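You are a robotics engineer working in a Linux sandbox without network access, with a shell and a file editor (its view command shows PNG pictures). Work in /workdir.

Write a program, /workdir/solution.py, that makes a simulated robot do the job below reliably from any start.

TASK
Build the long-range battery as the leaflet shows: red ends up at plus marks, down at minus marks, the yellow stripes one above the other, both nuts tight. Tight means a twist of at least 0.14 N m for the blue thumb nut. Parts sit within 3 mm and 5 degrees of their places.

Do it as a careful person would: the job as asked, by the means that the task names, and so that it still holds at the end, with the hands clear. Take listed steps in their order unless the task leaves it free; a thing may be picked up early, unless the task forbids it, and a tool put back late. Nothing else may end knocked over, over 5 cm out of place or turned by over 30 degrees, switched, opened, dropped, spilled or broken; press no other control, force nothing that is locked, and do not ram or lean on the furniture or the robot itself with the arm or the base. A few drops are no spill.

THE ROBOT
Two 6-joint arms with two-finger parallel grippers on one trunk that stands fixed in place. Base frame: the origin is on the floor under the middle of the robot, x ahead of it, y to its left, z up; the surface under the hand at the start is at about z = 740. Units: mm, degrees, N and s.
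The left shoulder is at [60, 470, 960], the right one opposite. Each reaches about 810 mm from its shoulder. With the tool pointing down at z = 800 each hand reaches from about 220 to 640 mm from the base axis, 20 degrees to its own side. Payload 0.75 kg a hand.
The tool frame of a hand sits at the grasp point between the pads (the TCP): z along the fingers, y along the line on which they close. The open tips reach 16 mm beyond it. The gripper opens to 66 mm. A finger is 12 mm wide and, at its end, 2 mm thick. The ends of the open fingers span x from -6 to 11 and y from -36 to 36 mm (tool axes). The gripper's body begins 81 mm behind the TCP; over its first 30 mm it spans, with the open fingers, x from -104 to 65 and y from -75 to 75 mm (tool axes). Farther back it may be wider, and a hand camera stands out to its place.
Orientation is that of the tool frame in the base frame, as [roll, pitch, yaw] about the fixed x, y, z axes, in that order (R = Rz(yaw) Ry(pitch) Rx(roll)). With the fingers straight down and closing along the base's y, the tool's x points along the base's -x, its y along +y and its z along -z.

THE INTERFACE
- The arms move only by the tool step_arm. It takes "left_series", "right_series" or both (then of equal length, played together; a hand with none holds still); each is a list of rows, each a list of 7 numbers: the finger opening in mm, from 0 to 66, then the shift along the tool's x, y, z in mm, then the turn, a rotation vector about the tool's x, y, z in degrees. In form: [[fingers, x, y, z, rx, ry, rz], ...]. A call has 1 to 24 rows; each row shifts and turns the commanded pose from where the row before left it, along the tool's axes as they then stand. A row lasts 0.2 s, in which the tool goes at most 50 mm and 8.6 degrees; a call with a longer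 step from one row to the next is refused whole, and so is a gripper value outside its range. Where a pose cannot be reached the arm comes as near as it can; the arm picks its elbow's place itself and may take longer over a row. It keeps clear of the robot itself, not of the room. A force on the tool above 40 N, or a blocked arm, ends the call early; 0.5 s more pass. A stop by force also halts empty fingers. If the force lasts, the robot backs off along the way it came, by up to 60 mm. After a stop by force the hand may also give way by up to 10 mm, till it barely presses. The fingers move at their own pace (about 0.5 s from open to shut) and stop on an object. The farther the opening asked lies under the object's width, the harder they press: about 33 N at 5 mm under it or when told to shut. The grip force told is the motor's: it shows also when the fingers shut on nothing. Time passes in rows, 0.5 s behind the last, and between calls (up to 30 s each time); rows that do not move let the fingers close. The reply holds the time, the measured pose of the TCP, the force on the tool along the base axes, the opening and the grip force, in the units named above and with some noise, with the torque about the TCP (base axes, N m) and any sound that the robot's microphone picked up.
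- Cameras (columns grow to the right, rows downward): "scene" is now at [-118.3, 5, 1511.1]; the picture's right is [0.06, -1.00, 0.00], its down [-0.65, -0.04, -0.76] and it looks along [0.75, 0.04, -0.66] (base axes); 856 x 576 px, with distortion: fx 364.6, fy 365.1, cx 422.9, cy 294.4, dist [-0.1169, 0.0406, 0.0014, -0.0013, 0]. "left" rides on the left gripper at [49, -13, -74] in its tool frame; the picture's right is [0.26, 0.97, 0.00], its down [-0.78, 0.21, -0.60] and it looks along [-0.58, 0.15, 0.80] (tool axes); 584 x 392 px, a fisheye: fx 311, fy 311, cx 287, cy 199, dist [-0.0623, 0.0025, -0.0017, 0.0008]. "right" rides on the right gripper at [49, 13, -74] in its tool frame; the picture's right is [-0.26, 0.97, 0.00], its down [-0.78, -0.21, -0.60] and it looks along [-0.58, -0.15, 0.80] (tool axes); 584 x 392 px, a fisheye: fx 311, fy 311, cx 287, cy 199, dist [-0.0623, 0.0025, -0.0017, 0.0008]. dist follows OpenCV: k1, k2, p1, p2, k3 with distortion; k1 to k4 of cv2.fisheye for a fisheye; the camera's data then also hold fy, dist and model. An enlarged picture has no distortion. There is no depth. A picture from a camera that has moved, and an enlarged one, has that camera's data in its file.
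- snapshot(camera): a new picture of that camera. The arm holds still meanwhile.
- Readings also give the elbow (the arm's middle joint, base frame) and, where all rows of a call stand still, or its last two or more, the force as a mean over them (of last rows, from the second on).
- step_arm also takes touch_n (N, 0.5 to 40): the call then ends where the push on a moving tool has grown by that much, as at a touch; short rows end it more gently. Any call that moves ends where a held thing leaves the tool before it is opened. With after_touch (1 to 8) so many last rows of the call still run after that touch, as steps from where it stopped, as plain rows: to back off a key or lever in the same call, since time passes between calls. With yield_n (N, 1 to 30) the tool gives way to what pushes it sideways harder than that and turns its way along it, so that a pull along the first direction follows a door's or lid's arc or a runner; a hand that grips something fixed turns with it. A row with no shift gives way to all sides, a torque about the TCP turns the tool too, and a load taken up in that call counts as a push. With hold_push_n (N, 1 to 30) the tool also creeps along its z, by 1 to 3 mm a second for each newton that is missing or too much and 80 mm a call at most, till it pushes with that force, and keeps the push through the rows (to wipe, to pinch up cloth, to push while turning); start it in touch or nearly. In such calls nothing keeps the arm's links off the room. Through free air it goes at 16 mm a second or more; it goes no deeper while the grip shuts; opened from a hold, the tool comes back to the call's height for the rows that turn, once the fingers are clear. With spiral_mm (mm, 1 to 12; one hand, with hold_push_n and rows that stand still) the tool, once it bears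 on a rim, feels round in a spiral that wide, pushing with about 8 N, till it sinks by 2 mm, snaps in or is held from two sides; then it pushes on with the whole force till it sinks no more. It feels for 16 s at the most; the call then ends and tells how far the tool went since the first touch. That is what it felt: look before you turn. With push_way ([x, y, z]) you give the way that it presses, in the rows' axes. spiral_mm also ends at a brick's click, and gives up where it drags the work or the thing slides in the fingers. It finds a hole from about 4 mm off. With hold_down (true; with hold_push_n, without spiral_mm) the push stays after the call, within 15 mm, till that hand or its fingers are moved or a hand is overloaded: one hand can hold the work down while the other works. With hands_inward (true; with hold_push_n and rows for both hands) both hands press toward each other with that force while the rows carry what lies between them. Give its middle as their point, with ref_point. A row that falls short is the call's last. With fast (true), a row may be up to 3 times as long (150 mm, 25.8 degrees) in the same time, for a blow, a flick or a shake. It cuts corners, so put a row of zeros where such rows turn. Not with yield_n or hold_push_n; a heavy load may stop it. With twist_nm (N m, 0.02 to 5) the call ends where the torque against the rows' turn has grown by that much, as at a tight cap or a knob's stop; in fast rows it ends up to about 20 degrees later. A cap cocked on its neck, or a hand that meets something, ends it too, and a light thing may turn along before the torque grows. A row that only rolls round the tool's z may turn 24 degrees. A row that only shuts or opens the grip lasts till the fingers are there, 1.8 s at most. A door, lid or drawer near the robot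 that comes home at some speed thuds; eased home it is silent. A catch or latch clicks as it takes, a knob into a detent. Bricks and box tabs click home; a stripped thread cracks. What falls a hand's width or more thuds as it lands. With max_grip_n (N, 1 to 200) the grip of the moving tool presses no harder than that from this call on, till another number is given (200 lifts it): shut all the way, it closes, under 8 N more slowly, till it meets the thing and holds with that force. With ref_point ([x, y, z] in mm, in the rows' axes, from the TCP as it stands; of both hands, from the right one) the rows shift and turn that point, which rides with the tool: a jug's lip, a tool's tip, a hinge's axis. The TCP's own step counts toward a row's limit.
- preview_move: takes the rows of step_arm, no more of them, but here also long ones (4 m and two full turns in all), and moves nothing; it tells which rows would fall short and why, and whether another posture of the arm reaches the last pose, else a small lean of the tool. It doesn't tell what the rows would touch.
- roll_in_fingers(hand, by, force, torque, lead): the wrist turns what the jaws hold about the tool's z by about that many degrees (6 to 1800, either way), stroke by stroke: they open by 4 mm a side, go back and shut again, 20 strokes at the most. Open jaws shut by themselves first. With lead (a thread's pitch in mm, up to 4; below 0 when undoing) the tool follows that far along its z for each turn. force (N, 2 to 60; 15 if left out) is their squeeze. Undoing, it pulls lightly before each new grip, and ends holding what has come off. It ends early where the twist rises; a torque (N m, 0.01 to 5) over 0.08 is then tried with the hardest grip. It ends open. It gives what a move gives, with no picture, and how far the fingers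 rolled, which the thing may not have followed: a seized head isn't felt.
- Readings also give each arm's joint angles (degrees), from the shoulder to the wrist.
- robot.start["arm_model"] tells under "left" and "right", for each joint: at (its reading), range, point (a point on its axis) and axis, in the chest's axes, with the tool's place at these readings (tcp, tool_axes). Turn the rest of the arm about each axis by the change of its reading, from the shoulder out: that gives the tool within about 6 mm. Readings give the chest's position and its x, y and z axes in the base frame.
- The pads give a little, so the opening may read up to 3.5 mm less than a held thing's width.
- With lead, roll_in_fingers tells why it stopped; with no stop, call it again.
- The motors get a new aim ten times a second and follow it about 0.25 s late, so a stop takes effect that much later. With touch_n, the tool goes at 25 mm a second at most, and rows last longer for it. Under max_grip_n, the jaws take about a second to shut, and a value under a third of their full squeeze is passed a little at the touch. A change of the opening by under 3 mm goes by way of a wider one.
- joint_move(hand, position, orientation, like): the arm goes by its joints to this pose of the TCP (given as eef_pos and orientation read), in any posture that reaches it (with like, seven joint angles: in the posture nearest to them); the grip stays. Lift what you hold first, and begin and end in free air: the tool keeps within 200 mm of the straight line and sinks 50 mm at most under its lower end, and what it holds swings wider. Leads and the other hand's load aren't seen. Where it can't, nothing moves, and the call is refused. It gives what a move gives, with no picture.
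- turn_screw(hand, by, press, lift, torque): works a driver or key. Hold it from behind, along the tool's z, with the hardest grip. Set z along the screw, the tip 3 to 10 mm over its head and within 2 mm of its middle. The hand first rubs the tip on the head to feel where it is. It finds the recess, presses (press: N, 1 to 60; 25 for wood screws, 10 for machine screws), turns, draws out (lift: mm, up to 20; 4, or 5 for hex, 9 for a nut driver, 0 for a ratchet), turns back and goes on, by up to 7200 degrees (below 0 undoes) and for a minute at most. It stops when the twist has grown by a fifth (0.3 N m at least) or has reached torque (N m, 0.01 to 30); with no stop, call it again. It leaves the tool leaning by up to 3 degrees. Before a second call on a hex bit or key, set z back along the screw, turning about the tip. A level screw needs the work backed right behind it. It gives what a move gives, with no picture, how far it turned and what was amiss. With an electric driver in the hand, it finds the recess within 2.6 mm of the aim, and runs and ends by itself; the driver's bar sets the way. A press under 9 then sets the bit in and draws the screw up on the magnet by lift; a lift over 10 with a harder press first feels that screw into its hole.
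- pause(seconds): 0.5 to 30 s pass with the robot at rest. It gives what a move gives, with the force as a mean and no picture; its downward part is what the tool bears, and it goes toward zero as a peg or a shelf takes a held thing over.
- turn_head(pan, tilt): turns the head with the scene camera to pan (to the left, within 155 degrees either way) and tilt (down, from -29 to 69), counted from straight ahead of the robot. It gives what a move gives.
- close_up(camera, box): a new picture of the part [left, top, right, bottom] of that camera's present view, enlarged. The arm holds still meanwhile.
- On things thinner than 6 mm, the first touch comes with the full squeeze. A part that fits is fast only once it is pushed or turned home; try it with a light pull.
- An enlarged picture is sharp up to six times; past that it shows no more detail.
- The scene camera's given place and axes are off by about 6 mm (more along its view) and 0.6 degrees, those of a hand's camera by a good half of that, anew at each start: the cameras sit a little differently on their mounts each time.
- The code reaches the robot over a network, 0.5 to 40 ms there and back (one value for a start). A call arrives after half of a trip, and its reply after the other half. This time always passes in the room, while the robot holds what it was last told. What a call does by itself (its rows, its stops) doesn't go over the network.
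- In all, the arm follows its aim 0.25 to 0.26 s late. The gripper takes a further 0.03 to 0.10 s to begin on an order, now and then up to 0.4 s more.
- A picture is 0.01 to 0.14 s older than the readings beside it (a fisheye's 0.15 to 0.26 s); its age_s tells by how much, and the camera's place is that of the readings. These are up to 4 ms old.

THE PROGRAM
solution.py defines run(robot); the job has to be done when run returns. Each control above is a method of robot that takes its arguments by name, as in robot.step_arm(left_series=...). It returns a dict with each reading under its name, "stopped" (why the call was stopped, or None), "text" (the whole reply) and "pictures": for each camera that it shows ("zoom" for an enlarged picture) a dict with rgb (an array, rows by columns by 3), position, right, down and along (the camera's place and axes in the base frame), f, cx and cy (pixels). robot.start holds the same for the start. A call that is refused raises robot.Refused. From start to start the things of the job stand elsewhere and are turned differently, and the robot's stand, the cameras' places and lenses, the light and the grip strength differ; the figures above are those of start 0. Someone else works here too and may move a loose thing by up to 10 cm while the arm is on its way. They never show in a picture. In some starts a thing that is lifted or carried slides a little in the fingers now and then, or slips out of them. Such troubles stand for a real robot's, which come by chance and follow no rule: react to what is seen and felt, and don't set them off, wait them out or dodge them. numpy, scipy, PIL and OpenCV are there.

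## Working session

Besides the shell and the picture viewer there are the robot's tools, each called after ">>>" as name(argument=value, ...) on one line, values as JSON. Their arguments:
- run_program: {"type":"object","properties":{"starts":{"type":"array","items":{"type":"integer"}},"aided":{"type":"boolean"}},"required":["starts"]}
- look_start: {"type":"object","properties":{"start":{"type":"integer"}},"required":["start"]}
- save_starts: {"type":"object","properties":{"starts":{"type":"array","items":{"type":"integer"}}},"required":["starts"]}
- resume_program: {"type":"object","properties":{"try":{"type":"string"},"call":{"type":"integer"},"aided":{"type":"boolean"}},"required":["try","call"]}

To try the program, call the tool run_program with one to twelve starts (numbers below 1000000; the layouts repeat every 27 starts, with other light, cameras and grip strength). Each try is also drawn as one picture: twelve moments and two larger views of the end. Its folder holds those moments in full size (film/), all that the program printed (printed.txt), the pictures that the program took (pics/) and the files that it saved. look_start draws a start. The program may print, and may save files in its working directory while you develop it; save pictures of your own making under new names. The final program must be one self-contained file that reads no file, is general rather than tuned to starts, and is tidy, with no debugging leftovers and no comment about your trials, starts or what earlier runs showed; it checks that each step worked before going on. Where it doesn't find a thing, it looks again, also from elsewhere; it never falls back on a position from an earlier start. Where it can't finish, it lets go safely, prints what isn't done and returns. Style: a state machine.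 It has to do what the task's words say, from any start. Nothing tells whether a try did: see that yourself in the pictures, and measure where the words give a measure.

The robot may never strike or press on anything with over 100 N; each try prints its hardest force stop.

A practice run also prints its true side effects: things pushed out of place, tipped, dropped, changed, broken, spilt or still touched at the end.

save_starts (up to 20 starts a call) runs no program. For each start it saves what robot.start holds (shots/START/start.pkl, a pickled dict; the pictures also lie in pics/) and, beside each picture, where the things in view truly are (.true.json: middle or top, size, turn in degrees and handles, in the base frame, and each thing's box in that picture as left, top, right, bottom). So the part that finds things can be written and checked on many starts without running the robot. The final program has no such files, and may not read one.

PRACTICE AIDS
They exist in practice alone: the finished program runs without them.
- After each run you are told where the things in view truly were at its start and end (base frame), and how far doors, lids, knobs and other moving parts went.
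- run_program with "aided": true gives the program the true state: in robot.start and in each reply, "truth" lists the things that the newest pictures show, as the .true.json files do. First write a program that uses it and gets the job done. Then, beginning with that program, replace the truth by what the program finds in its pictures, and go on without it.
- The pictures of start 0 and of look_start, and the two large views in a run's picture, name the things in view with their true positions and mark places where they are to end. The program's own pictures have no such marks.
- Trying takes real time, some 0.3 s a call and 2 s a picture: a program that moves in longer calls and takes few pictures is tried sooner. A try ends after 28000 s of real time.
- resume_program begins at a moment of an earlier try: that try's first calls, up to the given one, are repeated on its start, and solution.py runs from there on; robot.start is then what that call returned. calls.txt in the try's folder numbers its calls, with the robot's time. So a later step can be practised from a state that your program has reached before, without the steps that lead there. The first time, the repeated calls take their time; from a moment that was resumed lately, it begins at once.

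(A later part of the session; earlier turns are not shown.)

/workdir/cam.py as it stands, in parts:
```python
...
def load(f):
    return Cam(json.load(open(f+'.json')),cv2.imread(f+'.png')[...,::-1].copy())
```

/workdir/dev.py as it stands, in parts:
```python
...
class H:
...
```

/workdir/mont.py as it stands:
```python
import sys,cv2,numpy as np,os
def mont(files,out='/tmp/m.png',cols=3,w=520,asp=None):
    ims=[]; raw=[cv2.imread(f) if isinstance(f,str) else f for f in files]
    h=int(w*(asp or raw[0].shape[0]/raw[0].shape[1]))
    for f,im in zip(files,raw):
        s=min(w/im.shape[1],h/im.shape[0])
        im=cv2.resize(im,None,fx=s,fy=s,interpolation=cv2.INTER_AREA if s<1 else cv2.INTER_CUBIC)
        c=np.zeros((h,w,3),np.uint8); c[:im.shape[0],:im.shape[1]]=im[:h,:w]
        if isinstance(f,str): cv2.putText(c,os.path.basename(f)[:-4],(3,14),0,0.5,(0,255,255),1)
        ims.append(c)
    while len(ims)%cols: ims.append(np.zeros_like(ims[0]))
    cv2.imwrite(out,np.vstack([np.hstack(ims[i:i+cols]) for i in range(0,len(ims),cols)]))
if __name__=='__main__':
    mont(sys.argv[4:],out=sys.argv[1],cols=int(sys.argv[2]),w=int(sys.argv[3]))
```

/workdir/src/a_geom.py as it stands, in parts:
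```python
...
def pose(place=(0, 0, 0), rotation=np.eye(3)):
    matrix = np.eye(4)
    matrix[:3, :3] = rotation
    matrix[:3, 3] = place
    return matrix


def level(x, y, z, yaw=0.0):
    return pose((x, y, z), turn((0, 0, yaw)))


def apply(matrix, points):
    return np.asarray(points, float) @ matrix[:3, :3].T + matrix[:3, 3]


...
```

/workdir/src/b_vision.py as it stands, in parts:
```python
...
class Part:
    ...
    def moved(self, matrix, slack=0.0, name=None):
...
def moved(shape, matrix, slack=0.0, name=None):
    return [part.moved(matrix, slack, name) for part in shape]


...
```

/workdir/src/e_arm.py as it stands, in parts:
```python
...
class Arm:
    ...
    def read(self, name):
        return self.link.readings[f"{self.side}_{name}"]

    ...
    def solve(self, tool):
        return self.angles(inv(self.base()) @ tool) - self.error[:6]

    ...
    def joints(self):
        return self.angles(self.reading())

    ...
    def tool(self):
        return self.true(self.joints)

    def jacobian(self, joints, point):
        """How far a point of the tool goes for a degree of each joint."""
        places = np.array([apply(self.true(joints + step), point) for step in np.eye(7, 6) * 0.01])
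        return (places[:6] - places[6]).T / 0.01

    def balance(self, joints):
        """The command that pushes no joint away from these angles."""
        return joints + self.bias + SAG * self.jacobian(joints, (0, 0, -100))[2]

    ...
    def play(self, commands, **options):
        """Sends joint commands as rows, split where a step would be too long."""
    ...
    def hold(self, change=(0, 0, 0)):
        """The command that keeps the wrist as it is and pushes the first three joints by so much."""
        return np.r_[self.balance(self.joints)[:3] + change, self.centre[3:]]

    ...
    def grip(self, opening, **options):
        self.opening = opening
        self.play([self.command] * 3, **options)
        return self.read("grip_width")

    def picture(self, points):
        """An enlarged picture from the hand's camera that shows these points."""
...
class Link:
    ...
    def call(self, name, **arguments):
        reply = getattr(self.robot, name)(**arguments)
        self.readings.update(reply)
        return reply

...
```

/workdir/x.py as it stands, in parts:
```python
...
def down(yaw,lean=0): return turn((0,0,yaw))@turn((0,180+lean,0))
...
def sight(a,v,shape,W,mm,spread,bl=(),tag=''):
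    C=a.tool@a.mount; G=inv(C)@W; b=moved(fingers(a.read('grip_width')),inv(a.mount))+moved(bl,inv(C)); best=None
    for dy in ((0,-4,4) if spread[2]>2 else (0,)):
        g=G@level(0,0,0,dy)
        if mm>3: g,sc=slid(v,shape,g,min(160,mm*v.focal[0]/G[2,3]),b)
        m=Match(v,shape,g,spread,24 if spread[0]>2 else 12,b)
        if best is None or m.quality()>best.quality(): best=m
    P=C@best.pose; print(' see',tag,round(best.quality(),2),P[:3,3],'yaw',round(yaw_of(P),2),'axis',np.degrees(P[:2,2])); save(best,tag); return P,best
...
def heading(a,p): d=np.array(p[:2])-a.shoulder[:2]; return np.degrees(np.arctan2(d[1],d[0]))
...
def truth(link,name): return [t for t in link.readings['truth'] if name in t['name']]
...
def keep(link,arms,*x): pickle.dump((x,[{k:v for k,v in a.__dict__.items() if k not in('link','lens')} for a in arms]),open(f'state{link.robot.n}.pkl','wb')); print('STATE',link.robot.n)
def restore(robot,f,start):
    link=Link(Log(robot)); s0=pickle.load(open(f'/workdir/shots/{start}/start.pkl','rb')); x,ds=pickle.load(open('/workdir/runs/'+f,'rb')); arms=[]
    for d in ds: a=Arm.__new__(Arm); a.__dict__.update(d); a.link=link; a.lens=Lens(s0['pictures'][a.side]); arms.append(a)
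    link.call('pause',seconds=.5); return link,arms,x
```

```bash
cd /workdir/runs/016_start5; python3 ../../mont.py /tmp/m.png 3 500 o02* o03* o04* $(ls pics/*.png | tail -2) film/11*; python3 - <<'EOF'
import pickle
L=pickle.load(open('log.pkl','rb'))
for n,name,kw,d,dt in L[-4:]:
    print(n,name,dt,d.get('t'),d.get('left_joint angles'),d.get('left_eef_pos'),d.get('left_orientation'))
print(L[-2][3]['text'][:1500])
s=pickle.load(open('/workdir/shots/5/start.pkl','rb')); print(s['arm_model']['left'])
EOF
```

```text
29 step_arm 2.9714765548706055 372.6 [42.6, 40.4, 0.0, 71.3, -4.1, 70.4, -1.4] [445.3, 133.4, 840.4] [176.3, -2.1, 134.6]
30 close_up 1.9400064945220947 None None None None
31 roll_in_fingers 71.04579877853394 424.9 [41.5, 41.8, 0.0, 69.7, -5.8, 72.0, -85.5] [455.9, 145.5, 835.2] [-176.8, -5.6, 50.9]
32 close_up 2.339582920074463 None None None None
t: 424.9
left_eef_pos: [455.9, 145.5, 835.2]
left_orientation: [-176.8, -5.6, 50.9]
left_wrist_force: [-0.4, 0.5, 1.0]
left_mean force: [-0.45, 0.29, 1.23]
left_moment: [0.05, 0.07, 0.0]
left_grip_width: 0.0
left_finger_force: 9.7
left_joint angles: [41.5, 41.8, 0.0, 69.7, -5.8, 72.0, -85.5]
left_elbow: [243.0, 308.0, 1144.1]
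right_eef_pos: [294.7, -486.4, 963.0]
right_orientation: [-176.2, -1.4, -178.8]
right_wrist_force: [-0.3, -0.3, 0.0]
right_mean force: [-0.01, 0.14, -0.15]
right_moment: [0.02, 0.03, -0.04]
right_grip_width: 30.3
right_finger_force: 0.0
right_joint angles: [-0.8, -19.4, 0.0, 129.0, -4.0, 71.7, -0.7]
right_elbow: [16.9, -469.1, 1263.1]
chest position: [-0.0, -0.1, 960.0]
chest axes: [[1.0, 0.0, 0.0], [0.0, 1.0, 0.0], [0.0, 0.0, 1.0]]
head pan, tilt: [6.8, 54.3]
fingers rolled: 150.0
strokes: 2
stopped: the grip shut on nothing
{'at': [59.77, 10.95, 0.0, 72.75, 0.05, 97.54, 59.66], 'range': [[-175.0, 175.0], [-104.0, 70.0], [0.0, 0.0], [2.0, 178.0], [-175.0, 175.0], [-105.0, 126.0], [-175.0, 175.0]], 'point': [[60.0, 470.0, -48.0], [60.0, 470.0, 0.0], [60.0, 470.0, 0.0], [118.1, 370.3, 283.2], [218.2, 198.5, 305.2], [268.3, 112.6, 316.2], [267.0, 114.5, 211.4]], 'axis': [[0.0, 0.0, -1.0], [0.864, 0.5035, 0.0], [0.0, 0.0, 0.0], [0.864, 0.5035, 0.0], [-0.5005, 0.8588, -0.1098], [0.864, 0.5034, -0.0009], [0.0117, -0.0182, 0.9998]], 'slides': [False, False, False, False, False, False, False], 'tcp': [266.0, 116.3, 116.5], 'tool_axes': [[-0.9999, 0.0011, 0.0109], [0.0013, 0.9998, 0.0181], [-0.0109, 0.0182, -0.9998]]}
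```

View /tmp/m.png

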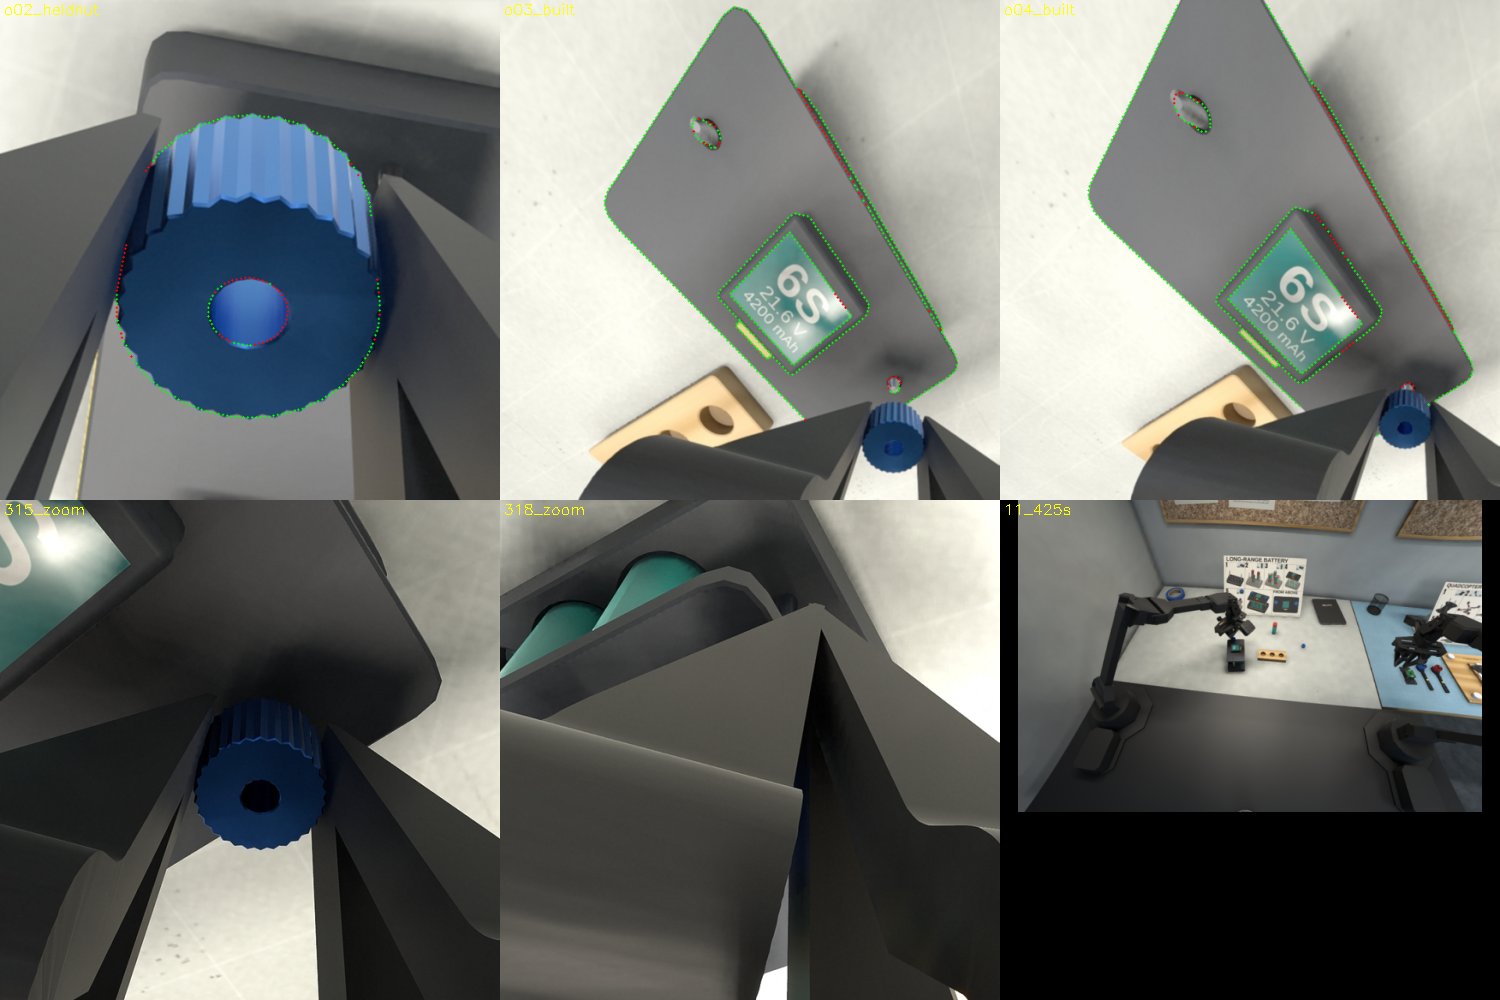

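```bash
cd /workdir && cat > solution.py <<'EOF'
import sys; sys.path.insert(0,'/workdir')
from x import *
def run(robot):
    link,(L,Q),(H,held,cells)=restore(robot,'016_start5/state30.pkl',5); a=L; sx,sy=STUDS[1]
    def show(tag):
        p=apply(inv(H)@a.tool,(0,0,held[2,3]))-(sx,sy,0)
        print(tag,link.robot.n,link.readings['t'],'j6 %.1f'%a.joints[5],'e',a.command-a.balance(a.joints),'Mz',a.read('moment')[2],'g',a.read('grip_width'),p,[(t["centre"],t["yaw"],t["tilt"]) for n in ("nut","holder") for t in truth(link,n) if t['centre'][2]>760],link.readings['stopped'] or '')
    def spin(to,step=20,**kw):
        d=to-a.command[5]; n=int(np.ceil(abs(d)/step)); rows=[[float(a.opening),0,0,0,0,0,d/n]]*n
        r=link.call('step_arm',left_series=rows,**kw); a.command=a.command.copy(); a.command[5]=to; a.centre=a.centre.copy(); a.centre[5]=to
    show('start')
    for to in (40,80,120,160): spin(to); show('turn')
    for k in range(6):
        a.grip(28); show('open'); spin(-160); show('back'); a.grip(0); show('shut'); a.play([a.hold((0,0.7,0))]*2)
        stop=False
        for to in range(-120,161,40):
            spin(to,10); show('turn')
            if a.command[5]-a.balance(a.joints)[5]>1.5: stop=True; break
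        if stop: break
        if k==1: keep(link,(L,Q),H,held,cells)
    a.picture(apply(H,box((25,75),(-15,35),(80,100))))
EOF
```

```text
(no output)
```

>>> resume_program(try="016_start5", call=272, aided=true)

```text
start 5: the program ran to its end; ended at 487 s after 78 calls; force stops 0; side effects: none; picture: runs/017_start5/film.png
truly, at the start (base frame, mm): cell holder middle [396.0, 113.0, 784.0], turned 9.0 degrees; teal cell middle [502.0, 45.0, 775.0], turned 144.0 degrees; teal cell middle [435.0, -93.0, 780.0], turned -90.0 degrees; teal cell middle [369.0, 440.0, 775.0], turned 26.0 degrees; teal cell middle [435.0, -9.0, 780.0], turned -90.0 degrees; teal cell middle [587.0, -51.0, 775.0], turned 170.0 degrees; teal cell middle [616.0, 123.0, 780.0], turned -87.0 degrees; contact lid middle [544.0, 457.0, 751.0], turned -78.0 degrees; blue thumb nut middle [402.0, -199.0, 747.0], turned 153.0 degrees; blue thumb nut middle [514.0, -199.0, 747.0], turned 101.0 degrees; cell rack middle [435.0, -51.0, 750.0], turned -90.0 degrees
truly, at the end (base frame, mm): cell holder middle [374.0, 143.0, 784.0], turned -8.0 degrees; teal cell middle [587.0, -51.0, 775.0], turned 170.0 degrees; teal cell middle [346.0, 125.0, 779.0], turned -87.0 degrees; contact lid middle [373.0, 143.0, 825.0], turned -9.0 degrees; blue thumb nut middle [423.0, 145.0, 829.0], turned 174.0 degrees; blue thumb nut middle [514.0, -199.0, 747.0], turned 101.0 degrees; cell rack middle [612.0, 165.0, 750.0], turned -88.0 degrees; cell rack middle [434.0, -48.0, 750.0], turned -89.0 degrees; flight stack plate middle [403.0, -698.0, 751.0], turned -87.0 degrees; leaflet middle [806.0, 23.0, 873.0], turned -86.0 degrees; blue motor arm middle [405.0, -781.0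, 760.0], turned 4.0 degrees; red motor arm middle [400.0, -853.0, 760.0], turned 2.0 degrees
.01  0.11  0.42 -0.01 -0.03  0.42] Mz 0.03 g 0.0 [ 8.85 -5.82 74.05] [([433.0, 158.0, 829.0], -147.0, 0), ([384.0, 151.0, 784.0], -2.0, 0)] 
turn 63 465.9 j6 79.4 e [ 0.    0.12  0.43 -0.15 -0.16  0.54] Mz 0.05 g 0.0 [ 9.04 -5.08 74.11] [([433.0, 158.0, 829.0], -147.0, 0), ([384.0, 151.0, 784.0], -2.0, 0)] 
turn 64 467.2 j6 119.4 e [-0.01  0.13  0.33 -0.18  0.19  0.49] Mz 0.05 g 0.0 [ 9.66 -5.61 73.73] [([433.0, 158.0, 829.0], -147.0, 0), ([384.0, 151.0, 784.0], -2.0, 0)] 
turn 65 468.6 j6 159.6 e [-0.02  0.06  0.43 -0.02 -0.06  0.33] Mz 0.05 g 0.0 [ 8.99 -5.42 73.64] [([433.0, 158.0, 829.0], -147.0, 0), ([384.0, 151.0, 784.0], -2.0, 0)] 
open 66 469.9 j6 159.7 e [ 0.01  0.07  0.41 -0.17  0.02  0.21] Mz 0.07 g 28.1 [ 9.33 -5.44 73.62] [([433.0, 158.0, 829.0], -147.0, 0), ([384.0, 151.0, 784.0], -2.0, 0)] 
back 67 473.6 j6 -159.6 e [-0.28  0.08  0.48 -0.02 -0.33 -0.5 ] Mz -0.05 g 28.1 [10.38 -3.39 74.02] [([423.0, 145.0, 829.0], 174.0, 0), ([374.0, 143.0, 784.0], -8.0, 0)] 
shut 68 475.0 j6 -160.0 e [-0.27  0.11  0.43 -0.04 -0.11 -0.08] Mz -0.02 g 0.0 [10.77 -3.87 74.03] [([423.0, 145.0, 829.0], 174.0, 0), ([374.0, 143.0, 784.0], -8.0, 0)] 
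turn 70 477.4 j6 -120.5 e [ 0.02  0.32  0.34 -0.02 -0.66  0.39] Mz 0.06 g 0.0 [ 9.89 -3.15 72.19] [([423.0, 145.0, 829.0], 174.0, 0), ([374.0, 143.0, 784.0], -8.0, 0)] 
turn 71 478.7 j6 -80.7 e [ 0.02  0.33  0.28 -0.06 -0.08  0.59] Mz 0.05 g 0.0 [11.18 -4.52 72.03] [([423.0, 145.0, 829.0], 174.0, 0), ([374.0, 143.0, 784.0], -8.0, 0)] 
turn 72 480.1 j6 -40.5 e [-0.01  0.38  0.19  0.03 -0.2   0.39] Mz 0.05 g 0.0 [10.6  -3.93 72.03] [([423.0, 145.0, 829.0], 174.0, 0), ([374.0, 143.0, 784.0], -8.0, 0)] 
turn 73 481.4 j6 -0.7 e [ 0.01  0.33  0.24 -0.1  -0.16  0.66] Mz 0.07 g 0.0 [11.03 -3.96 71.81] [([423.0, 145.0, 829.0], 174.0, 0), ([374.0, 143.0, 784.0], -8.0, 0)] 
turn 74 482.9 j6 39.6 e [ 0.02  0.33  0.28  0.03 -0.37  0.33] Mz 0.06 g 0.0 [10.26 -3.86 72.02] [([423.0, 145.0, 829.0], 174.0, 0), ([374.0, 143.0, 784.0], -8.0, 0)] 
turn 75 484.2 j6 79.5 e [-0.    0.26  0.36 -0.05 -0.05  0.43] Mz 0.04 g 0.0 [11.58 -4.69 71.73] [([423.0, 145.0, 829.0], 174.0, 0), ([374.0, 143.0, 784.0], -8.0, 0)] 
turn 76 485.6 j6 119.5 e [ 0.    0.34  0.24 -0.11 -0.27  0.39] Mz 0.07 g 0.0 [10.85 -3.61 71.9 ] [([423.0, 145.0, 829.0], 174.0, 0), ([374.0, 143.0, 784.0], -8.0, 0)] 
turn 77 487.1 j6 159.7 e [ 0.01  0.2   0.42 -0.09 -0.14  0.2 ] Mz 0.07 g 0.0 [11.47 -4.54 71.42] [([423.0, 145.0, 829.0], 174.0, 0), ([374.0, 143.0, 784.0], -8.0, 0)]
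```

```bash
cd /workdir && cut -c1-200 runs/017_start5/printed.txt
```

```text
start 1 373.7 j6 1.4 e [ 0.02  1.04  0.04 -0.19  0.08  0.11] Mz -0.04 g 17.4 [ 0.14  0.93 83.44] [([442.0, 133.0, 832.0], 105.0, 0), ([395.0, 116.0, 784.0], 10.0, 0)] 
turn 2 374.6 j6 39.1 e [ 0.06  0.94  0.2  -0.11 -0.14  0.84] Mz 0.06 g 17.4 [-0.48  0.62 83.34] [([442.0, 133.0, 831.0], 68.0, 0), ([395.0, 116.0, 784.0], 10.0, 0)] 
turn 3 375.6 j6 79.3 e [ 0.06  0.82  0.38 -0.04 -0.45  0.61] Mz 0.07 g 17.4 [-0.94  0.8  83.14] [([442.0, 133.0, 831.0], 28.0, 0), ([395.0, 116.0, 784.0], 10.0, 0)] 
turn 4 376.6 j6 119.5 e [ 0.06  0.71  0.58 -0.19 -0.71  0.47] Mz 0.04 g 17.4 [-0.62  1.23 83.09] [([443.0, 133.0, 831.0], -12.0, 0), ([396.0, 117.0, 784.0], 9.0, 0)] 
turn 5 377.6 j6 159.4 e [-0.    0.75  0.49 -0.26 -0.7   0.52] Mz 0.1 g 17.4 [-0.19  2.   83.07] [([444.0, 133.0, 831.0], -52.0, 0), ([396.0, 117.0, 784.0], 8.0, 0)] 
open 6 378.7 j6 159.8 e [ 0.    0.53  0.52 -0.16 -0.21  0.12] Mz 0.08 g 28.5 [ 0.41  0.63 81.13] [([443.0, 133.0, 831.0], -52.0, 0), ([396.0, 117.0, 784.0], 8.0, 0)] 
back 7 382.4 j6 -159.6 e [-0.01  0.32  0.4  -0.17 -0.13 -0.43] Mz -0.03 g 28.5 [-0.05  1.36 78.71] [([443.0, 133.0, 831.0], -52.0, 0), ([396.0, 117.0, 784.0], 8.0, 0)] 
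shut 8 383.8 j6 -159.9 e [-0.07  0.29  0.39 -0.15 -0.11 -0.19] Mz 0.04 g 17.4 [ 0.31  1.71 78.41] [([443.0, 132.0, 831.0], -52.0, 0), ([396.0, 116.0, 784.0], 8.0, 0)] 
turn 10 386.1 j6 -120.5 e [ 0.01  0.44  0.4  -0.15 -0.43  0.41] Mz 0.08 g 17.4 [ 0.5  1.3 78. ] [([443.0, 132.0, 831.0], -91.0, 0), ([396.0, 116.0, 784.0], 8.0, 0)] 
turn 11 387.4 j6 -80.2 e [ 0.01  0.46  0.37 -0.16 -0.35  0.09] Mz 0.05 g 17.4 [ 0.6   1.18 78.  ] [([443.0, 132.0, 831.0], -131.0, 0), ([396.0, 116.0, 784.0], 8.0, 0)] 
turn 12 388.8 j6 -40.7 e [-0.03  0.44  0.38 -0.04 -0.36  0.62] Mz 0.09 g 17.4 [ 0.59  1.14 77.92] [([443.0, 132.0, 831.0], -170.0, 0), ([396.0, 116.0, 784.0], 8.0, 0)] 
turn 13 390.1 j6 -0.8 e [-0.01  0.45  0.35 -0.1  -0.27  0.68] Mz 0.12 g 17.4 [ 0.7   1.04 77.82] [([443.0, 132.0, 831.0], 150.0, 0), ([396.0, 116.0, 784.0], 8.0, 0)] 
turn 14 391.6 j6 39.6 e [-0.    0.43  0.35 -0.02 -0.21  0.3 ] Mz 0.11 g 17.4 [ 0.55  0.73 77.64] [([443.0, 132.0, 831.0], 111.0, 0), ([396.0, 116.0, 784.0], 8.0, 0)] 
turn 15 392.9 j6 79.4 e [-0.    0.38  0.43  0.01 -0.33  0.49] Mz 0.07 g 17.4 [ 0.43  0.75 77.53] [([444.0, 132.0, 831.0], 71.0, 0), ([396.0, 116.0, 784.0], 8.0, 0)] 
turn 16 394.3 j6 119.4 e [ 0.05  0.37  0.4  -0.06 -0.38  0.57] Mz 0.04 g 17.4 [ 0.01  0.85 77.41] [([444.0, 132.0, 831.0], 31.0, 0), ([396.0, 116.0, 784.0], 8.0, 0)] 
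turn 17 395.6 j6 159.5 e [ 0.05  0.41  0.33 -0.1  -0.33  0.46] Mz 0.09 g 17.4 [ 0.05  1.05 77.41] [([444.0, 132.0, 830.0], -9.0, 0), ([396.0, 116.0, 784.0], 8.0, 0)] 
open 18 397.0 j6 159.9 e [-0.13  0.41  0.43  0.08 -0.33  0.02] Mz 0.05 g 27.4 [ 1.12  1.22 77.85] [([444.0, 132.0, 830.0], -9.0, 0), ([396.0, 116.0, 784.0], 8.0, 0)] 
back 19 400.7 j6 -159.2 e [ 0.49  0.39  0.52  0.1  -0.16 -0.89] Mz -0.05 g 27.8 [-2.48 -3.22 78.08] [([444.0, 132.0, 831.0], 4.0, 0), ([397.0, 116.0, 784.0], 8.0, 0)] 
shut 20 402.1 j6 -159.7 e [ 0.15  0.36  0.53  0.05 -0.04 -0.41] Mz -0.04 g 17.0 [ 0.28 -1.52 77.88] [([442.0, 132.0, 831.0], 2.0, 0), ([395.0, 116.0, 784.0], 9.0, 0)] 
turn 22 404.4 j6 -120.8 e [ 0.03  0.53  0.29 -0.05 -0.34  0.73] Mz 0.15 g 17.0 [ 0.44 -1.49 77.74] [([444.0, 133.0, 830.0], -36.0, 0), ([396.0, 118.0, 784.0], 6.0, 0)] 
turn 23 405.7 j6 -80.8 e [-0.01  0.52  0.28 -0.21 -0.44  0.72] Mz 0.13 g 17.0 [ 0.86 -0.58 77.6 ] [([446.0, 133.0, 830.0], -77.0, 0), ([398.0, 121.0, 784.0], 4.0, 0)] 
turn 24 407.1 j6 -40.5 e [-0.21  0.51  0.31 -0.03 -0.38  0.39] Mz 0.14 g 17.0 [ 1.98 -0.11 77.64] [([448.0, 131.0, 830.0], -117.0, 0), ([399.0, 121.0, 784.0], 2.0, 0)] 
turn 25 408.4 j6 -0.8 e [-0.32  0.5   0.38 -0.2  -0.55  0.72] Mz 0.14 g 17.0 [ 3.07  1.1  77.9 ] [([448.0, 131.0, 830.0], -156.0, 0), ([400.0, 120.0, 784.0], 2.0, 0)] 
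turn 26 409.8 j6 39.5 e [-0.45  0.47  0.39 -0.41 -0.31  0.41] Mz 0.11 g 17.0 [ 5.08  1.64 77.68] [([448.0, 131.0, 830.0], 163.0, 0), ([400.0, 120.0, 784.0], 2.0, 0)] 
turn 27 411.2 j6 79.3 e [-0.52  0.49  0.38 -0.55  0.05  0.6 ] Mz 0.1 g 17.0 [ 6.8   1.37 77.78] [([448.0, 131.0, 830.0], 123.0, 0), ([399.0, 120.0, 784.0], 2.0, 0)] 
turn 28 412.5 j6 119.7 e [-0.55  0.39  0.52 -0.32  0.16  0.22] Mz 0.06 g 17.0 [ 6.97  0.24 77.54] [([447.0, 131.0, 830.0], 83.0, 0), ([398.0, 121.0, 784.0], 2.0, 0)] 
turn 29 413.9 j6 159.6 e [-0.41  0.41  0.44 -0.34  0.28  0.28] Mz 0.05 g 17.0 [ 6.15 -0.54 77.35] [([446.0, 132.0, 830.0], 43.0, 0), ([398.0, 121.0, 784.0], 2.0, 0)] 
STATE 29
open 30 415.2 j6 159.8 e [-0.44  0.34  0.64 -0.09 -0.18  0.13] Mz 0.04 g 28.1 [ 5.13 -0.32 77.66] [([446.0, 132.0, 830.0], 43.0, 0), ([398.0, 121.0, 784.0], 2.0, 0)] 
back 31 419.0 j6 -159.3 e [ 0.32  0.35  0.67 -0.08 -0.06 -0.75] Mz -0.1 g 28.5 [ 0.2  -5.25 77.89] [([446.0, 134.0, 830.0], 69.0, 0), ([397.0, 122.0, 784.0], 3.0, 0)] 
shut 32 420.3 j6 -160.0 e [ 0.06  0.5   0.44 -0.22  0.13 -0.06] Mz -0.05 g 15.9 [ 2.29 -3.32 78.17] [([442.0, 134.0, 830.0], 66.0, 0), ([394.0, 121.0, 784.0], 4.0, 0)] 
turn 34 422.6 j6 -120.5 e [ 0.01  0.61  0.09 -0.04 -0.08  0.47] Mz 0.07 g 15.9 [ 1.38 -3.41 77.78] [([446.0, 135.0, 830.0], 26.0, 0), ([397.0, 125.0, 784.0], 0.0, 0)] 
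turn 35 424.0 j6 -80.4 e [-0.24  0.49  0.32 -0.19 -0.47  0.33] Mz 0.17 g 15.9 [ 3.28 -1.29 77.83] [([452.0, 135.0, 830.0], -14.0, 0), ([402.0, 132.0, 784.0], -6.0, 0)] 
turn 36 425.4 j6 -40.4 e [-0.5   0.41  0.49 -0.16 -0.4   0.3 ] Mz 0.14 g 15.9 [ 5.69 -0.58 77.95] [([456.0, 132.0, 830.0], -53.0, 0), ([406.0, 133.0, 784.0], -12.0, 0)] 
turn 37 426.9 j6 -0.5 e [-0.77  0.43  0.45 -0.32 -0.36  0.39] Mz 0.15 g 15.9 [ 7.96  1.34 77.91] [([456.0, 129.0, 830.0], -93.0, 0), ([406.0, 132.0, 784.0], -13.0, 0)] 
turn 38 428.2 j6 39.3 e [-0.37  0.44  0.42 -0.24  0.11  0.59] Mz 0.21 g 15.9 [ 5.97 -2.38 77.78] [([451.0, 123.0, 830.0], -133.0, 0), ([401.0, 129.0, 784.0], -17.0, 0)] 
turn 39 429.5 j6 79.2 e [-0.35  0.36  0.56 -0.28  0.1   0.71] Mz 0.14 g 15.9 [ 6.33 -2.83 77.77] [([446.0, 123.0, 829.0], -173.0, 0), ([397.0, 130.0, 784.0], -18.0, 0)] 
turn 40 431.0 j6 119.4 e [-0.39  0.42  0.48 -0.32  0.5   0.54] Mz 0.12 g 15.5 [ 7.48 -3.45 77.9 ] [([444.0, 126.0, 829.0], 147.0, 0), ([395.0, 132.0, 784.0], -17.0, 0)] 
turn 41 432.3 j6 159.5 e [-0.29  0.35  0.5  -0.19 -0.03  0.39] Mz 0.07 g 15.5 [ 5.15 -2.75 77.37] [([442.0, 131.0, 829.0], 107.0, 0), ([392.0, 136.0, 784.0], -15.0, 0)] 
open 42 433.5 j6 159.7 e [-0.29  0.4   0.36  0.    0.15  0.23] Mz 0.07 g 27.8 [ 4.59 -3.14 77.12] [([442.0, 131.0, 829.0], 107.0, 0), ([392.0, 136.0, 784.0], -15.0, 0)] 
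back 43 437.2 j6 -159.4 e [ 0.03  0.48  0.48 -0.36  0.19 -0.69] Mz -0.07 g 28.1 [ 3.97 -5.   78.47] [([449.0, 140.0, 830.0], -87.0, 0), ([399.0, 142.0, 784.0], -13.0, 0)] 
shut 44 438.6 j6 -159.6 e [-0.26  0.36  0.68 -0.26 -0.27 -0.43] Mz -0.1 g 0.0 [ 5.21 -2.84 78.35] [([441.0, 144.0, 830.0], -82.0, 0), ([391.0, 145.0, 784.0], -11.0, 0)] 
turn 46 440.9 j6 -120.6 e [0.08 0.36 0.44 0.22 0.09 0.55] Mz 0.06 g 0.0 [ 5.24 -6.69 77.3 ] [([441.0, 144.0, 830.0], -82.0, 0), ([391.0, 145.0, 784.0], -11.0, 0)] 
turn 47 442.2 j6 -80.4 e [ 0.27  0.4   0.36 -0.02  0.15  0.31] Mz 0.04 g 0.0 [ 4.46 -7.21 77.35] [([441.0, 144.0, 830.0], -82.0, 0), ([391.0, 145.0, 784.0], -11.0, 0)] 
turn 48 443.6 j6 -40.5 e [ 0.27  0.36  0.43  0.06 -0.08  0.44] Mz 0.08 g 0.0 [ 3.93 -6.92 77.35] [([441.0, 144.0, 830.0], -82.0, 0), ([391.0, 145.0, 784.0], -11.0, 0)] 
turn 49 444.9 j6 -0.6 e [ 0.71  0.4   0.35  0.33 -0.07  0.5 ] Mz 0.08 g 0.0 [-0.14 -9.81 77.31] [([441.0, 144.0, 830.0], -79.0, 0), ([391.0, 145.0, 784.0], -11.0, 0)] 
turn 50 446.2 j6 39.6 e [ 0.72  0.35  0.5   0.17 -0.4   0.36] Mz 0.07 g 0.0 [-0.1  -9.14 77.55] [([441.0, 144.0, 830.0], -79.0, 0), ([391.0, 145.0, 784.0], -11.0, 0)] 
turn 51 447.6 j6 79.6 e [ 0.78  0.32  0.5   0.38 -0.12  0.34] Mz 0.1 g 0.0 [ -0.49 -10.69  77.32] [([441.0, 144.0, 830.0], -77.0, 0), ([391.0, 145.0, 784.0], -11.0, 0)] 
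turn 52 448.9 j6 119.7 e [0.65 0.35 0.35 0.11 0.26 0.24] Mz 0.06 g 0.0 [ 1.6  -9.84 76.79] [([441.0, 144.0, 830.0], -76.0, 0), ([391.0, 145.0, 784.0], -11.0, 0)] 
turn 53 450.3 j6 159.4 e [ 0.6   0.35  0.32 -0.06  0.08  0.48] Mz 0.06 g 0.0 [ 1.85 -8.49 76.63] [([441.0, 144.0, 830.0], -76.0, 0), ([391.0, 145.0, 784.0], -11.0, 0)] 
open 54 451.6 j6 159.9 e [1.08 0.53 0.55 0.58 0.12 0.03] Mz 0.1 g 27.4 [ -2.13 -14.11  79.41] [([442.0, 150.0, 831.0], -73.0, 4), ([392.0, 148.0, 786.0], -11.0, 4)] 
back 55 455.5 j6 -159.6 e [-0.53  0.21  0.74 -0.32 -0.39 -0.46] Mz -0.05 g 27.8 [10.7  -1.56 77.46] [([433.0, 158.0, 829.0], -147.0, 0), ([384.0, 151.0, 784.0], -2.0, 0)] 
shut 56 456.8 j6 -159.7 e [-0.21  0.23  0.7   0.02 -0.39 -0.34] Mz -0.03 g 0.0 [ 7.4  -4.09 77.43] [([434.0, 158.0, 829.0], -147.0, 0), ([384.0, 151.0, 784.0], -2.0, 0)] 
turn 58 459.1 j6 -120.6 e [ 0.03  0.09  0.61 -0.04 -0.42  0.48] Mz 0.04 g 0.0 [ 8.51 -5.54 74.82] [([434.0, 158.0, 829.0], -147.0, 0), ([384.0, 151.0, 784.0], -2.0, 0)] 
turn 59 460.5 j6 -80.4 e [ 0.01  0.1   0.59  0.04 -0.32  0.31] Mz 0.03 g 0.0 [ 8.6  -5.79 74.74] [([434.0, 158.0, 829.0], -147.0, 0), ([384.0, 151.0, 784.0], -2.0, 0)] 
turn 60 461.8 j6 -40.4 e [ 0.02  0.07  0.59  0.06 -0.02  0.28] Mz 0.01 g 0.0 [ 9.15 -6.72 74.48] [([433.0, 158.0, 829.0], -147.0, 0), ([384.0, 151.0, 784.0], -2.0, 0)] 
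turn 61 463.1 j6 -0.5 e [ 0.    0.11  0.45 -0.1  -0.3   0.42] Mz 0.04 g 0.0 [ 8.61 -4.92 74.21] [([433.0, 158.0, 829.0], -147.0, 0), ([384.0, 151.0, 784.0], -2.0, 0)] 
turn 62 464.5 j6 39.5 e [ 0.01  0.11  0.42 -0.01 -0.03  0.42] Mz 0.03 g 0.0 [ 8.85 -5.82 74.05] [([433.0, 158.0, 829.0], -147.0, 0), ([384.0, 151.0, 784.0], -2.0, 0)] 
turn 63 465.9 j6 79.4 e [ 0.    0.12  0.43 -0.15 -0.16  0.54] Mz 0.05 g 0.0 [ 9.04 -5.08 74.11] [([433.0, 158.0, 829.0], -147.0, 0), ([384.0, 151.0, 784.0], -2.0, 0)] 
turn 64 467.2 j6 119.4 e [-0.01  0.13  0.33 -0.18  0.19  0.49] Mz 0.05 g 0.0 [ 9.66 -5.61 73.73] [([433.0, 158.0, 829.0], -147.0, 0), ([384.0, 151.0, 784.0], -2.0, 0)] 
turn 65 468.6 j6 159.6 e [-0.02  0.06  0.43 -0.02 -0.06  0.33] Mz 0.05 g 0.0 [ 8.99 -5.42 73.64] [([433.0, 158.0, 829.0], -147.0, 0), ([384.0, 151.0, 784.0], -2.0, 0)] 
open 66 469.9 j6 159.7 e [ 0.01  0.07  0.41 -0.17  0.02  0.21] Mz 0.07 g 28.1 [ 9.33 -5.44 73.62] [([433.0, 158.0, 829.0], -147.0, 0), ([384.0, 151.0, 784.0], -2.0, 0)] 
back 67 473.6 j6 -159.6 e [-0.28  0.08  0.48 -0.02 -0.33 -0.5 ] Mz -0.05 g 28.1 [10.38 -3.39 74.02] [([423.0, 145.0, 829.0], 174.0, 0), ([374.0, 143.0, 784.0], -8.0, 0)] 
shut 68 475.0 j6 -160.0 e [-0.27  0.11  0.43 -0.04 -0.11 -0.08] Mz -0.02 g 0.0 [10.77 -3.87 74.03] [([423.0, 145.0, 829.0], 174.0, 0), ([374.0, 143.0, 784.0], -8.0, 0)] 
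turn 70 477.4 j6 -120.5 e [ 0.02  0.32  0.34 -0.02 -0.66  0.39] Mz 0.06 g 0.0 [ 9.89 -3.15 72.19] [([423.0, 145.0, 829.0], 174.0, 0), ([374.0, 143.0, 784.0], -8.0, 0)] 
turn 71 478.7 j6 -80.7 e [ 0.02  0.33  0.28 -0.06 -0.08  0.59] Mz 0.05 g 0.0 [11.18 -4.52 72.03] [([423.0, 145.0, 829.0], 174.0, 0), ([374.0, 143.0, 784.0], -8.0, 0)] 
turn 72 480.1 j6 -40.5 e [-0.01  0.38  0.19  0.03 -0.2   0.39] Mz 0.05 g 0.0 [10.6  -3.93 72.03] [([423.0, 145.0, 829.0], 174.0, 0), ([374.0, 143.0, 784.0], -8.0, 0)] 
turn 73 481.4 j6 -0.7 e [ 0.01  0.33  0.24 -0.1  -0.16  0.66] Mz 0.07 g 0.0 [11.03 -3.96 71.81] [([423.0, 145.0, 829.0], 174.0, 0), ([374.0, 143.0, 784.0], -8.0, 0)] 
turn 74 482.9 j6 39.6 e [ 0.02  0.33  0.28  0.03 -0.37  0.33] Mz 0.06 g 0.0 [10.26 -3.86 72.02] [([423.0, 145.0, 829.0], 174.0, 0), ([374.0, 143.0, 784.0], -8.0, 0)] 
turn 75 484.2 j6 79.5 e [-0.    0.26  0.36 -0.05 -0.05  0.43] Mz 0.04 g 0.0 [11.58 -4.69 71.73] [([423.0, 145.0, 829.0], 174.0, 0), ([374.0, 143.0, 784.0], -8.0, 0)] 
turn 76 485.6 j6 119.5 e [ 0.    0.34  0.24 -0.11 -0.27  0.39] Mz 0.07 g 0.0 [10.85 -3.61 71.9 ] [([423.0, 145.0, 829.0], 174.0, 0), ([374.0, 143.0, 784.0], -8.0, 0)] 
turn 77 487.1 j6 159.7 e [ 0.01  0.2   0.42 -0.09 -0.14  0.2 ] Mz 0.07 g 0.0 [11.47 -4.54 71.42] [([423.0, 145.0, 829.0], 174.0, 0), ([374.0, 143.0, 784.0], -8.0, 0)] 
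```

```bash
cd /workdir && cat > solution.py <<'EOF'
import sys; sys.path.insert(0,'/workdir')
from x import *
def run(robot):
    link,(L,Q),(H,held,cells)=restore(robot,'016_start5/state30.pkl',5); a=L; sx,sy=STUDS[1]
    BUILT=HOLDER+sum([moved(CELL,c@level(0,0,-.3),.4,'cell') for c in cells],[])+moved(LID,level(0,0,75),.3)
    def show(tag):
        p=apply(inv(H)@a.tool,(0,0,16.5))-(sx,sy,0)
        print(tag,link.robot.n,link.readings['t'],'j6 %.1f'%a.joints[5],'e',a.command-a.balance(a.joints),'Mz',a.read('moment')[2],'Fz',a.read('wrist_force')[2],'g',a.read('grip_width'),p,[(t["centre"],t["yaw"]) for n in ("nut","holder") for t in truth(link,n) if t['centre'][2]>760],link.readings['stopped'] or '',link.readings.get('sound',''))
    def spin(to,step=23,**kw):
        d=to-a.command[5]; n=int(np.ceil(abs(d)/step)); 
        for f in range(0,n,24):
            r=link.call('step_arm',left_series=[[float(a.opening),0,0,0,0,0,d/n]]*min(24,n-f),**kw)
            if r['stopped']: a.command=a.joints; a.centre=a.balance(a.joints); print(r['stopped']); return False
        a.command=np.r_[a.command[:5],to]; a.centre=np.r_[a.centre[:5],to]; return True
    show('start')
    spin(160,twist_nm=.12); show('turn')
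    corr=np.zeros(6); R=a.tool[:3,:3]
    def goal():
        R=down(heading(a,apply(H,(sx,sy,0)))); q=a.solve(pose(apply(H,(sx,sy,86))-R@[0,0,16.5],R)); q[5]=a.command[5]; return q
    for k in range(9):
        a.play([a.balance(goal())+corr]); a.grip(34); spin(-160); show('back')
        for n in range(3):
            v=a.picture(apply(H,box((-65,65),(-42,42),(70,100)))); H,m=sight(a,v,BUILT+moved(NUT,level(sx,sy,max(81,84-.7*k)),.8),H,3,(.3,.3,1,2,2,1),tag='built')
            p=apply(inv(H)@a.tool,(0,0,16.5))-(sx,sy,86); print('  off',p)
            if norm(p[:2])<1.5 and abs(p[2])<2.5: break
            corr[:3]+=0.7*np.linalg.solve(a.jacobian(a.joints,(0,0,16.5))[:,:3],-H[:3,:3]@p); a.play([a.balance(goal())+corr]); spin(-120); spin(-160); print('  corr',corr)
        a.grip(0); show('shut')
        if k==3: keep(link,(L,Q),H,held,cells,corr)
        ok=spin(160,14,twist_nm=.12); show('turn')
        if not ok: break
    link.call('pause',seconds=1); show('pause'); keep(link,(L,Q),H,held,cells,corr)
    a.picture(apply(H,box((25,75),(-15,35),(80,100))))
EOF
```

```text
(no output)
```

>>> resume_program(try="016_start5", call=272, aided=true)

```text
start 5: the program ran to its end; ended at 535 s after 100 calls; force stops 0; side effects: lr nut0 is still touched; picture: runs/018_start5/film.png
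truly, at the start (base frame, mm): cell holder middle [396.0, 113.0, 784.0], turned 9.0 degrees; teal cell middle [502.0, 45.0, 775.0], turned 144.0 degrees; teal cell middle [435.0, -93.0, 780.0], turned -90.0 degrees; teal cell middle [369.0, 440.0, 775.0], turned 26.0 degrees; teal cell middle [435.0, -9.0, 780.0], turned -90.0 degrees; teal cell middle [587.0, -51.0, 775.0], turned 170.0 degrees; teal cell middle [616.0, 123.0, 780.0], turned -87.0 degrees; contact lid middle [544.0, 457.0, 751.0], turned -78.0 degrees; blue thumb nut middle [402.0, -199.0, 747.0], turned 153.0 degrees; blue thumb nut middle [514.0, -199.0, 747.0], turned 101.0 degrees; cell rack middle [435.0, -51.0, 750.0], turned -90.0 degrees
truly, at the end (base frame, mm): cell holder middle [398.0, 124.0, 784.0], turned 8.0 degrees; teal cell middle [395.0, 146.0, 779.0], turned -39.0 degrees; teal cell middle [587.0, -51.0, 775.0], turned 170.0 degrees; teal cell middle [376.0, 99.0, 779.0], turned -71.0 degrees; contact lid middle [404.0, 121.0, 834.0], turned 13.0 degrees; blue thumb nut middle [445.0, 139.0, 825.0], turned 153.0 degrees; blue thumb nut middle [514.0, -199.0, 747.0], turned 101.0 degrees; cell rack middle [612.0, 165.0, 750.0], turned -88.0 degrees; cell rack middle [434.0, -48.0, 750.0], turned -89.0 degrees; flight stack plate middle [403.0, -698.0, 751.0], turned -87.0 degrees; leaflet middle [806.0, 23.0, 873.0], turned -86.0 degrees; blue motor arm middle [405.0, -781.0, 760.0], turned 4.0 degrees; red motor arm middle [400.0, -853.0, 760.0], turned 2.0 degrees
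.1   0.27  0.    0.    0.  ]
 see built 0.88 [399.19 118.89 739.33] yaw 10.98 axis [ 0.17 -0.03]
  off [ 1.28 -0.54  0.52]
shut 73 490.0 j6 -159.9 e [ 0.25 -0.21  0.54 -0.05  0.02 -0.19] Mz -0.04 Fz 0.6 g 17.4 [ 1.11 -1.74 86.14] [([446.0, 138.0, 827.0], -168.0), ([399.0, 122.0, 784.0], 8.0)]  
turn 74 497.6 j6 159.0 e [ 0.05 -0.18  0.33 -0.1   0.02  0.9 ] Mz 0.08 Fz 0.9 g 17.4 [ 2.    0.37 85.41] [([446.0, 139.0, 826.0], -127.0), ([399.0, 123.0, 784.0], 8.0)]  
back 77 503.0 j6 -159.5 e [ 0.04 -0.24  0.41 -0.1   0.11 -0.53] Mz -0.04 Fz -0.8 g 34.4 [ 1.71  0.32 85.32] [([446.0, 139.0, 826.0], -127.0), ([399.0, 123.0, 784.0], 8.0)]  
 see built 0.61 [399.96 119.65 738.41] yaw 12.59 axis [ 0.07 -0.12]
  off [ 1.2  -1.58  0.13]
  corr [ 0.17 -0.25  0.58  0.    0.    0.  ]
 see built 0.59 [400.29 120.08 737.76] yaw 11.69 axis [ 0.03 -0.12]
  off [-0.7   0.91 -2.39]
shut 83 507.3 j6 -160.0 e [ 0.17 -0.62  0.65 -0.05 -0.1  -0.07] Mz -0.06 Fz 0.5 g 17.4 [-0.86  1.14 83.71] [([446.0, 139.0, 826.0], -127.0), ([399.0, 123.0, 784.0], 8.0)]  
turn 84 516.5 j6 159.0 e [ 0.1  -0.56  0.4  -0.06 -0.27  0.9 ] Mz 0.14 Fz 0.9 g 17.4 [-1.49  3.05 83.07] [([446.0, 142.0, 826.0], -85.0), ([398.0, 127.0, 784.0], 7.0)]  
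back 87 521.9 j6 -160.1 e [-0.2  -0.02  0.32 -0.17 -0.11 -0.02] Mz -0.02 Fz 0.0 g 34.4 [ 2.27  3.45 86.9 ] [([445.0, 140.0, 826.0], -80.0), ([398.0, 124.0, 784.0], 8.0)]  
 see built 0.34 [399.72 120.76 737.29] yaw 11.34 axis [-0.   -0.21]
  off [2.7  3.11 1.31]
  corr [-0.15 -0.06  0.41  0.    0.    0.  ]
 see built 0.34 [399.66 121.24 736.94] yaw 10.6 axis [-0.06 -0.23]
  off [1.47 0.72 1.97]
  corr [-0.27  0.11  0.38  0.    0.    0.  ]
 see built 0.34 [399.1  121.38 737.14] yaw 10.34 axis [-0.03 -0.05]
  off [ 0.67 -0.01  1.73]
shut 97 529.2 j6 -160.0 e [-0.23  0.23  0.53 -0.03 -0.34 -0.04] Mz -0.1 Fz 1.0 g 17.4 [ 0.08 -0.33 87.65] [([445.0, 140.0, 826.0], -80.0), ([398.0, 124.0, 784.0], 8.0)]  
stopped in row 11 (left hand): the torque grew by the amount asked; the commanded pose is now the measured one
turn 98 533.9 j6 -25.8 e [-0.1   1.32  0.21 -0.    0.17 -0.08] Mz -0.18 Fz -2.4 g 17.4 [-0.24 -0.26 87.44] [([445.0, 139.0, 825.0], 152.0), ([398.0, 124.0, 784.0], 8.0)] stopped in row 11 (left hand): the torque grew by the amount asked; the commanded pose is now the measured one 
pause 99 535.4 j6 -26.0 e [-0.1   1.34  0.18  0.    0.17  0.12] Mz -0.08 Fz -1.7 g 17.4 [-0.32 -0.15 87.44] [([445.0, 139.0, 825.0], 153.0), ([398.0, 124.0, 784.0], 8.0)]  
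STATE 99
```

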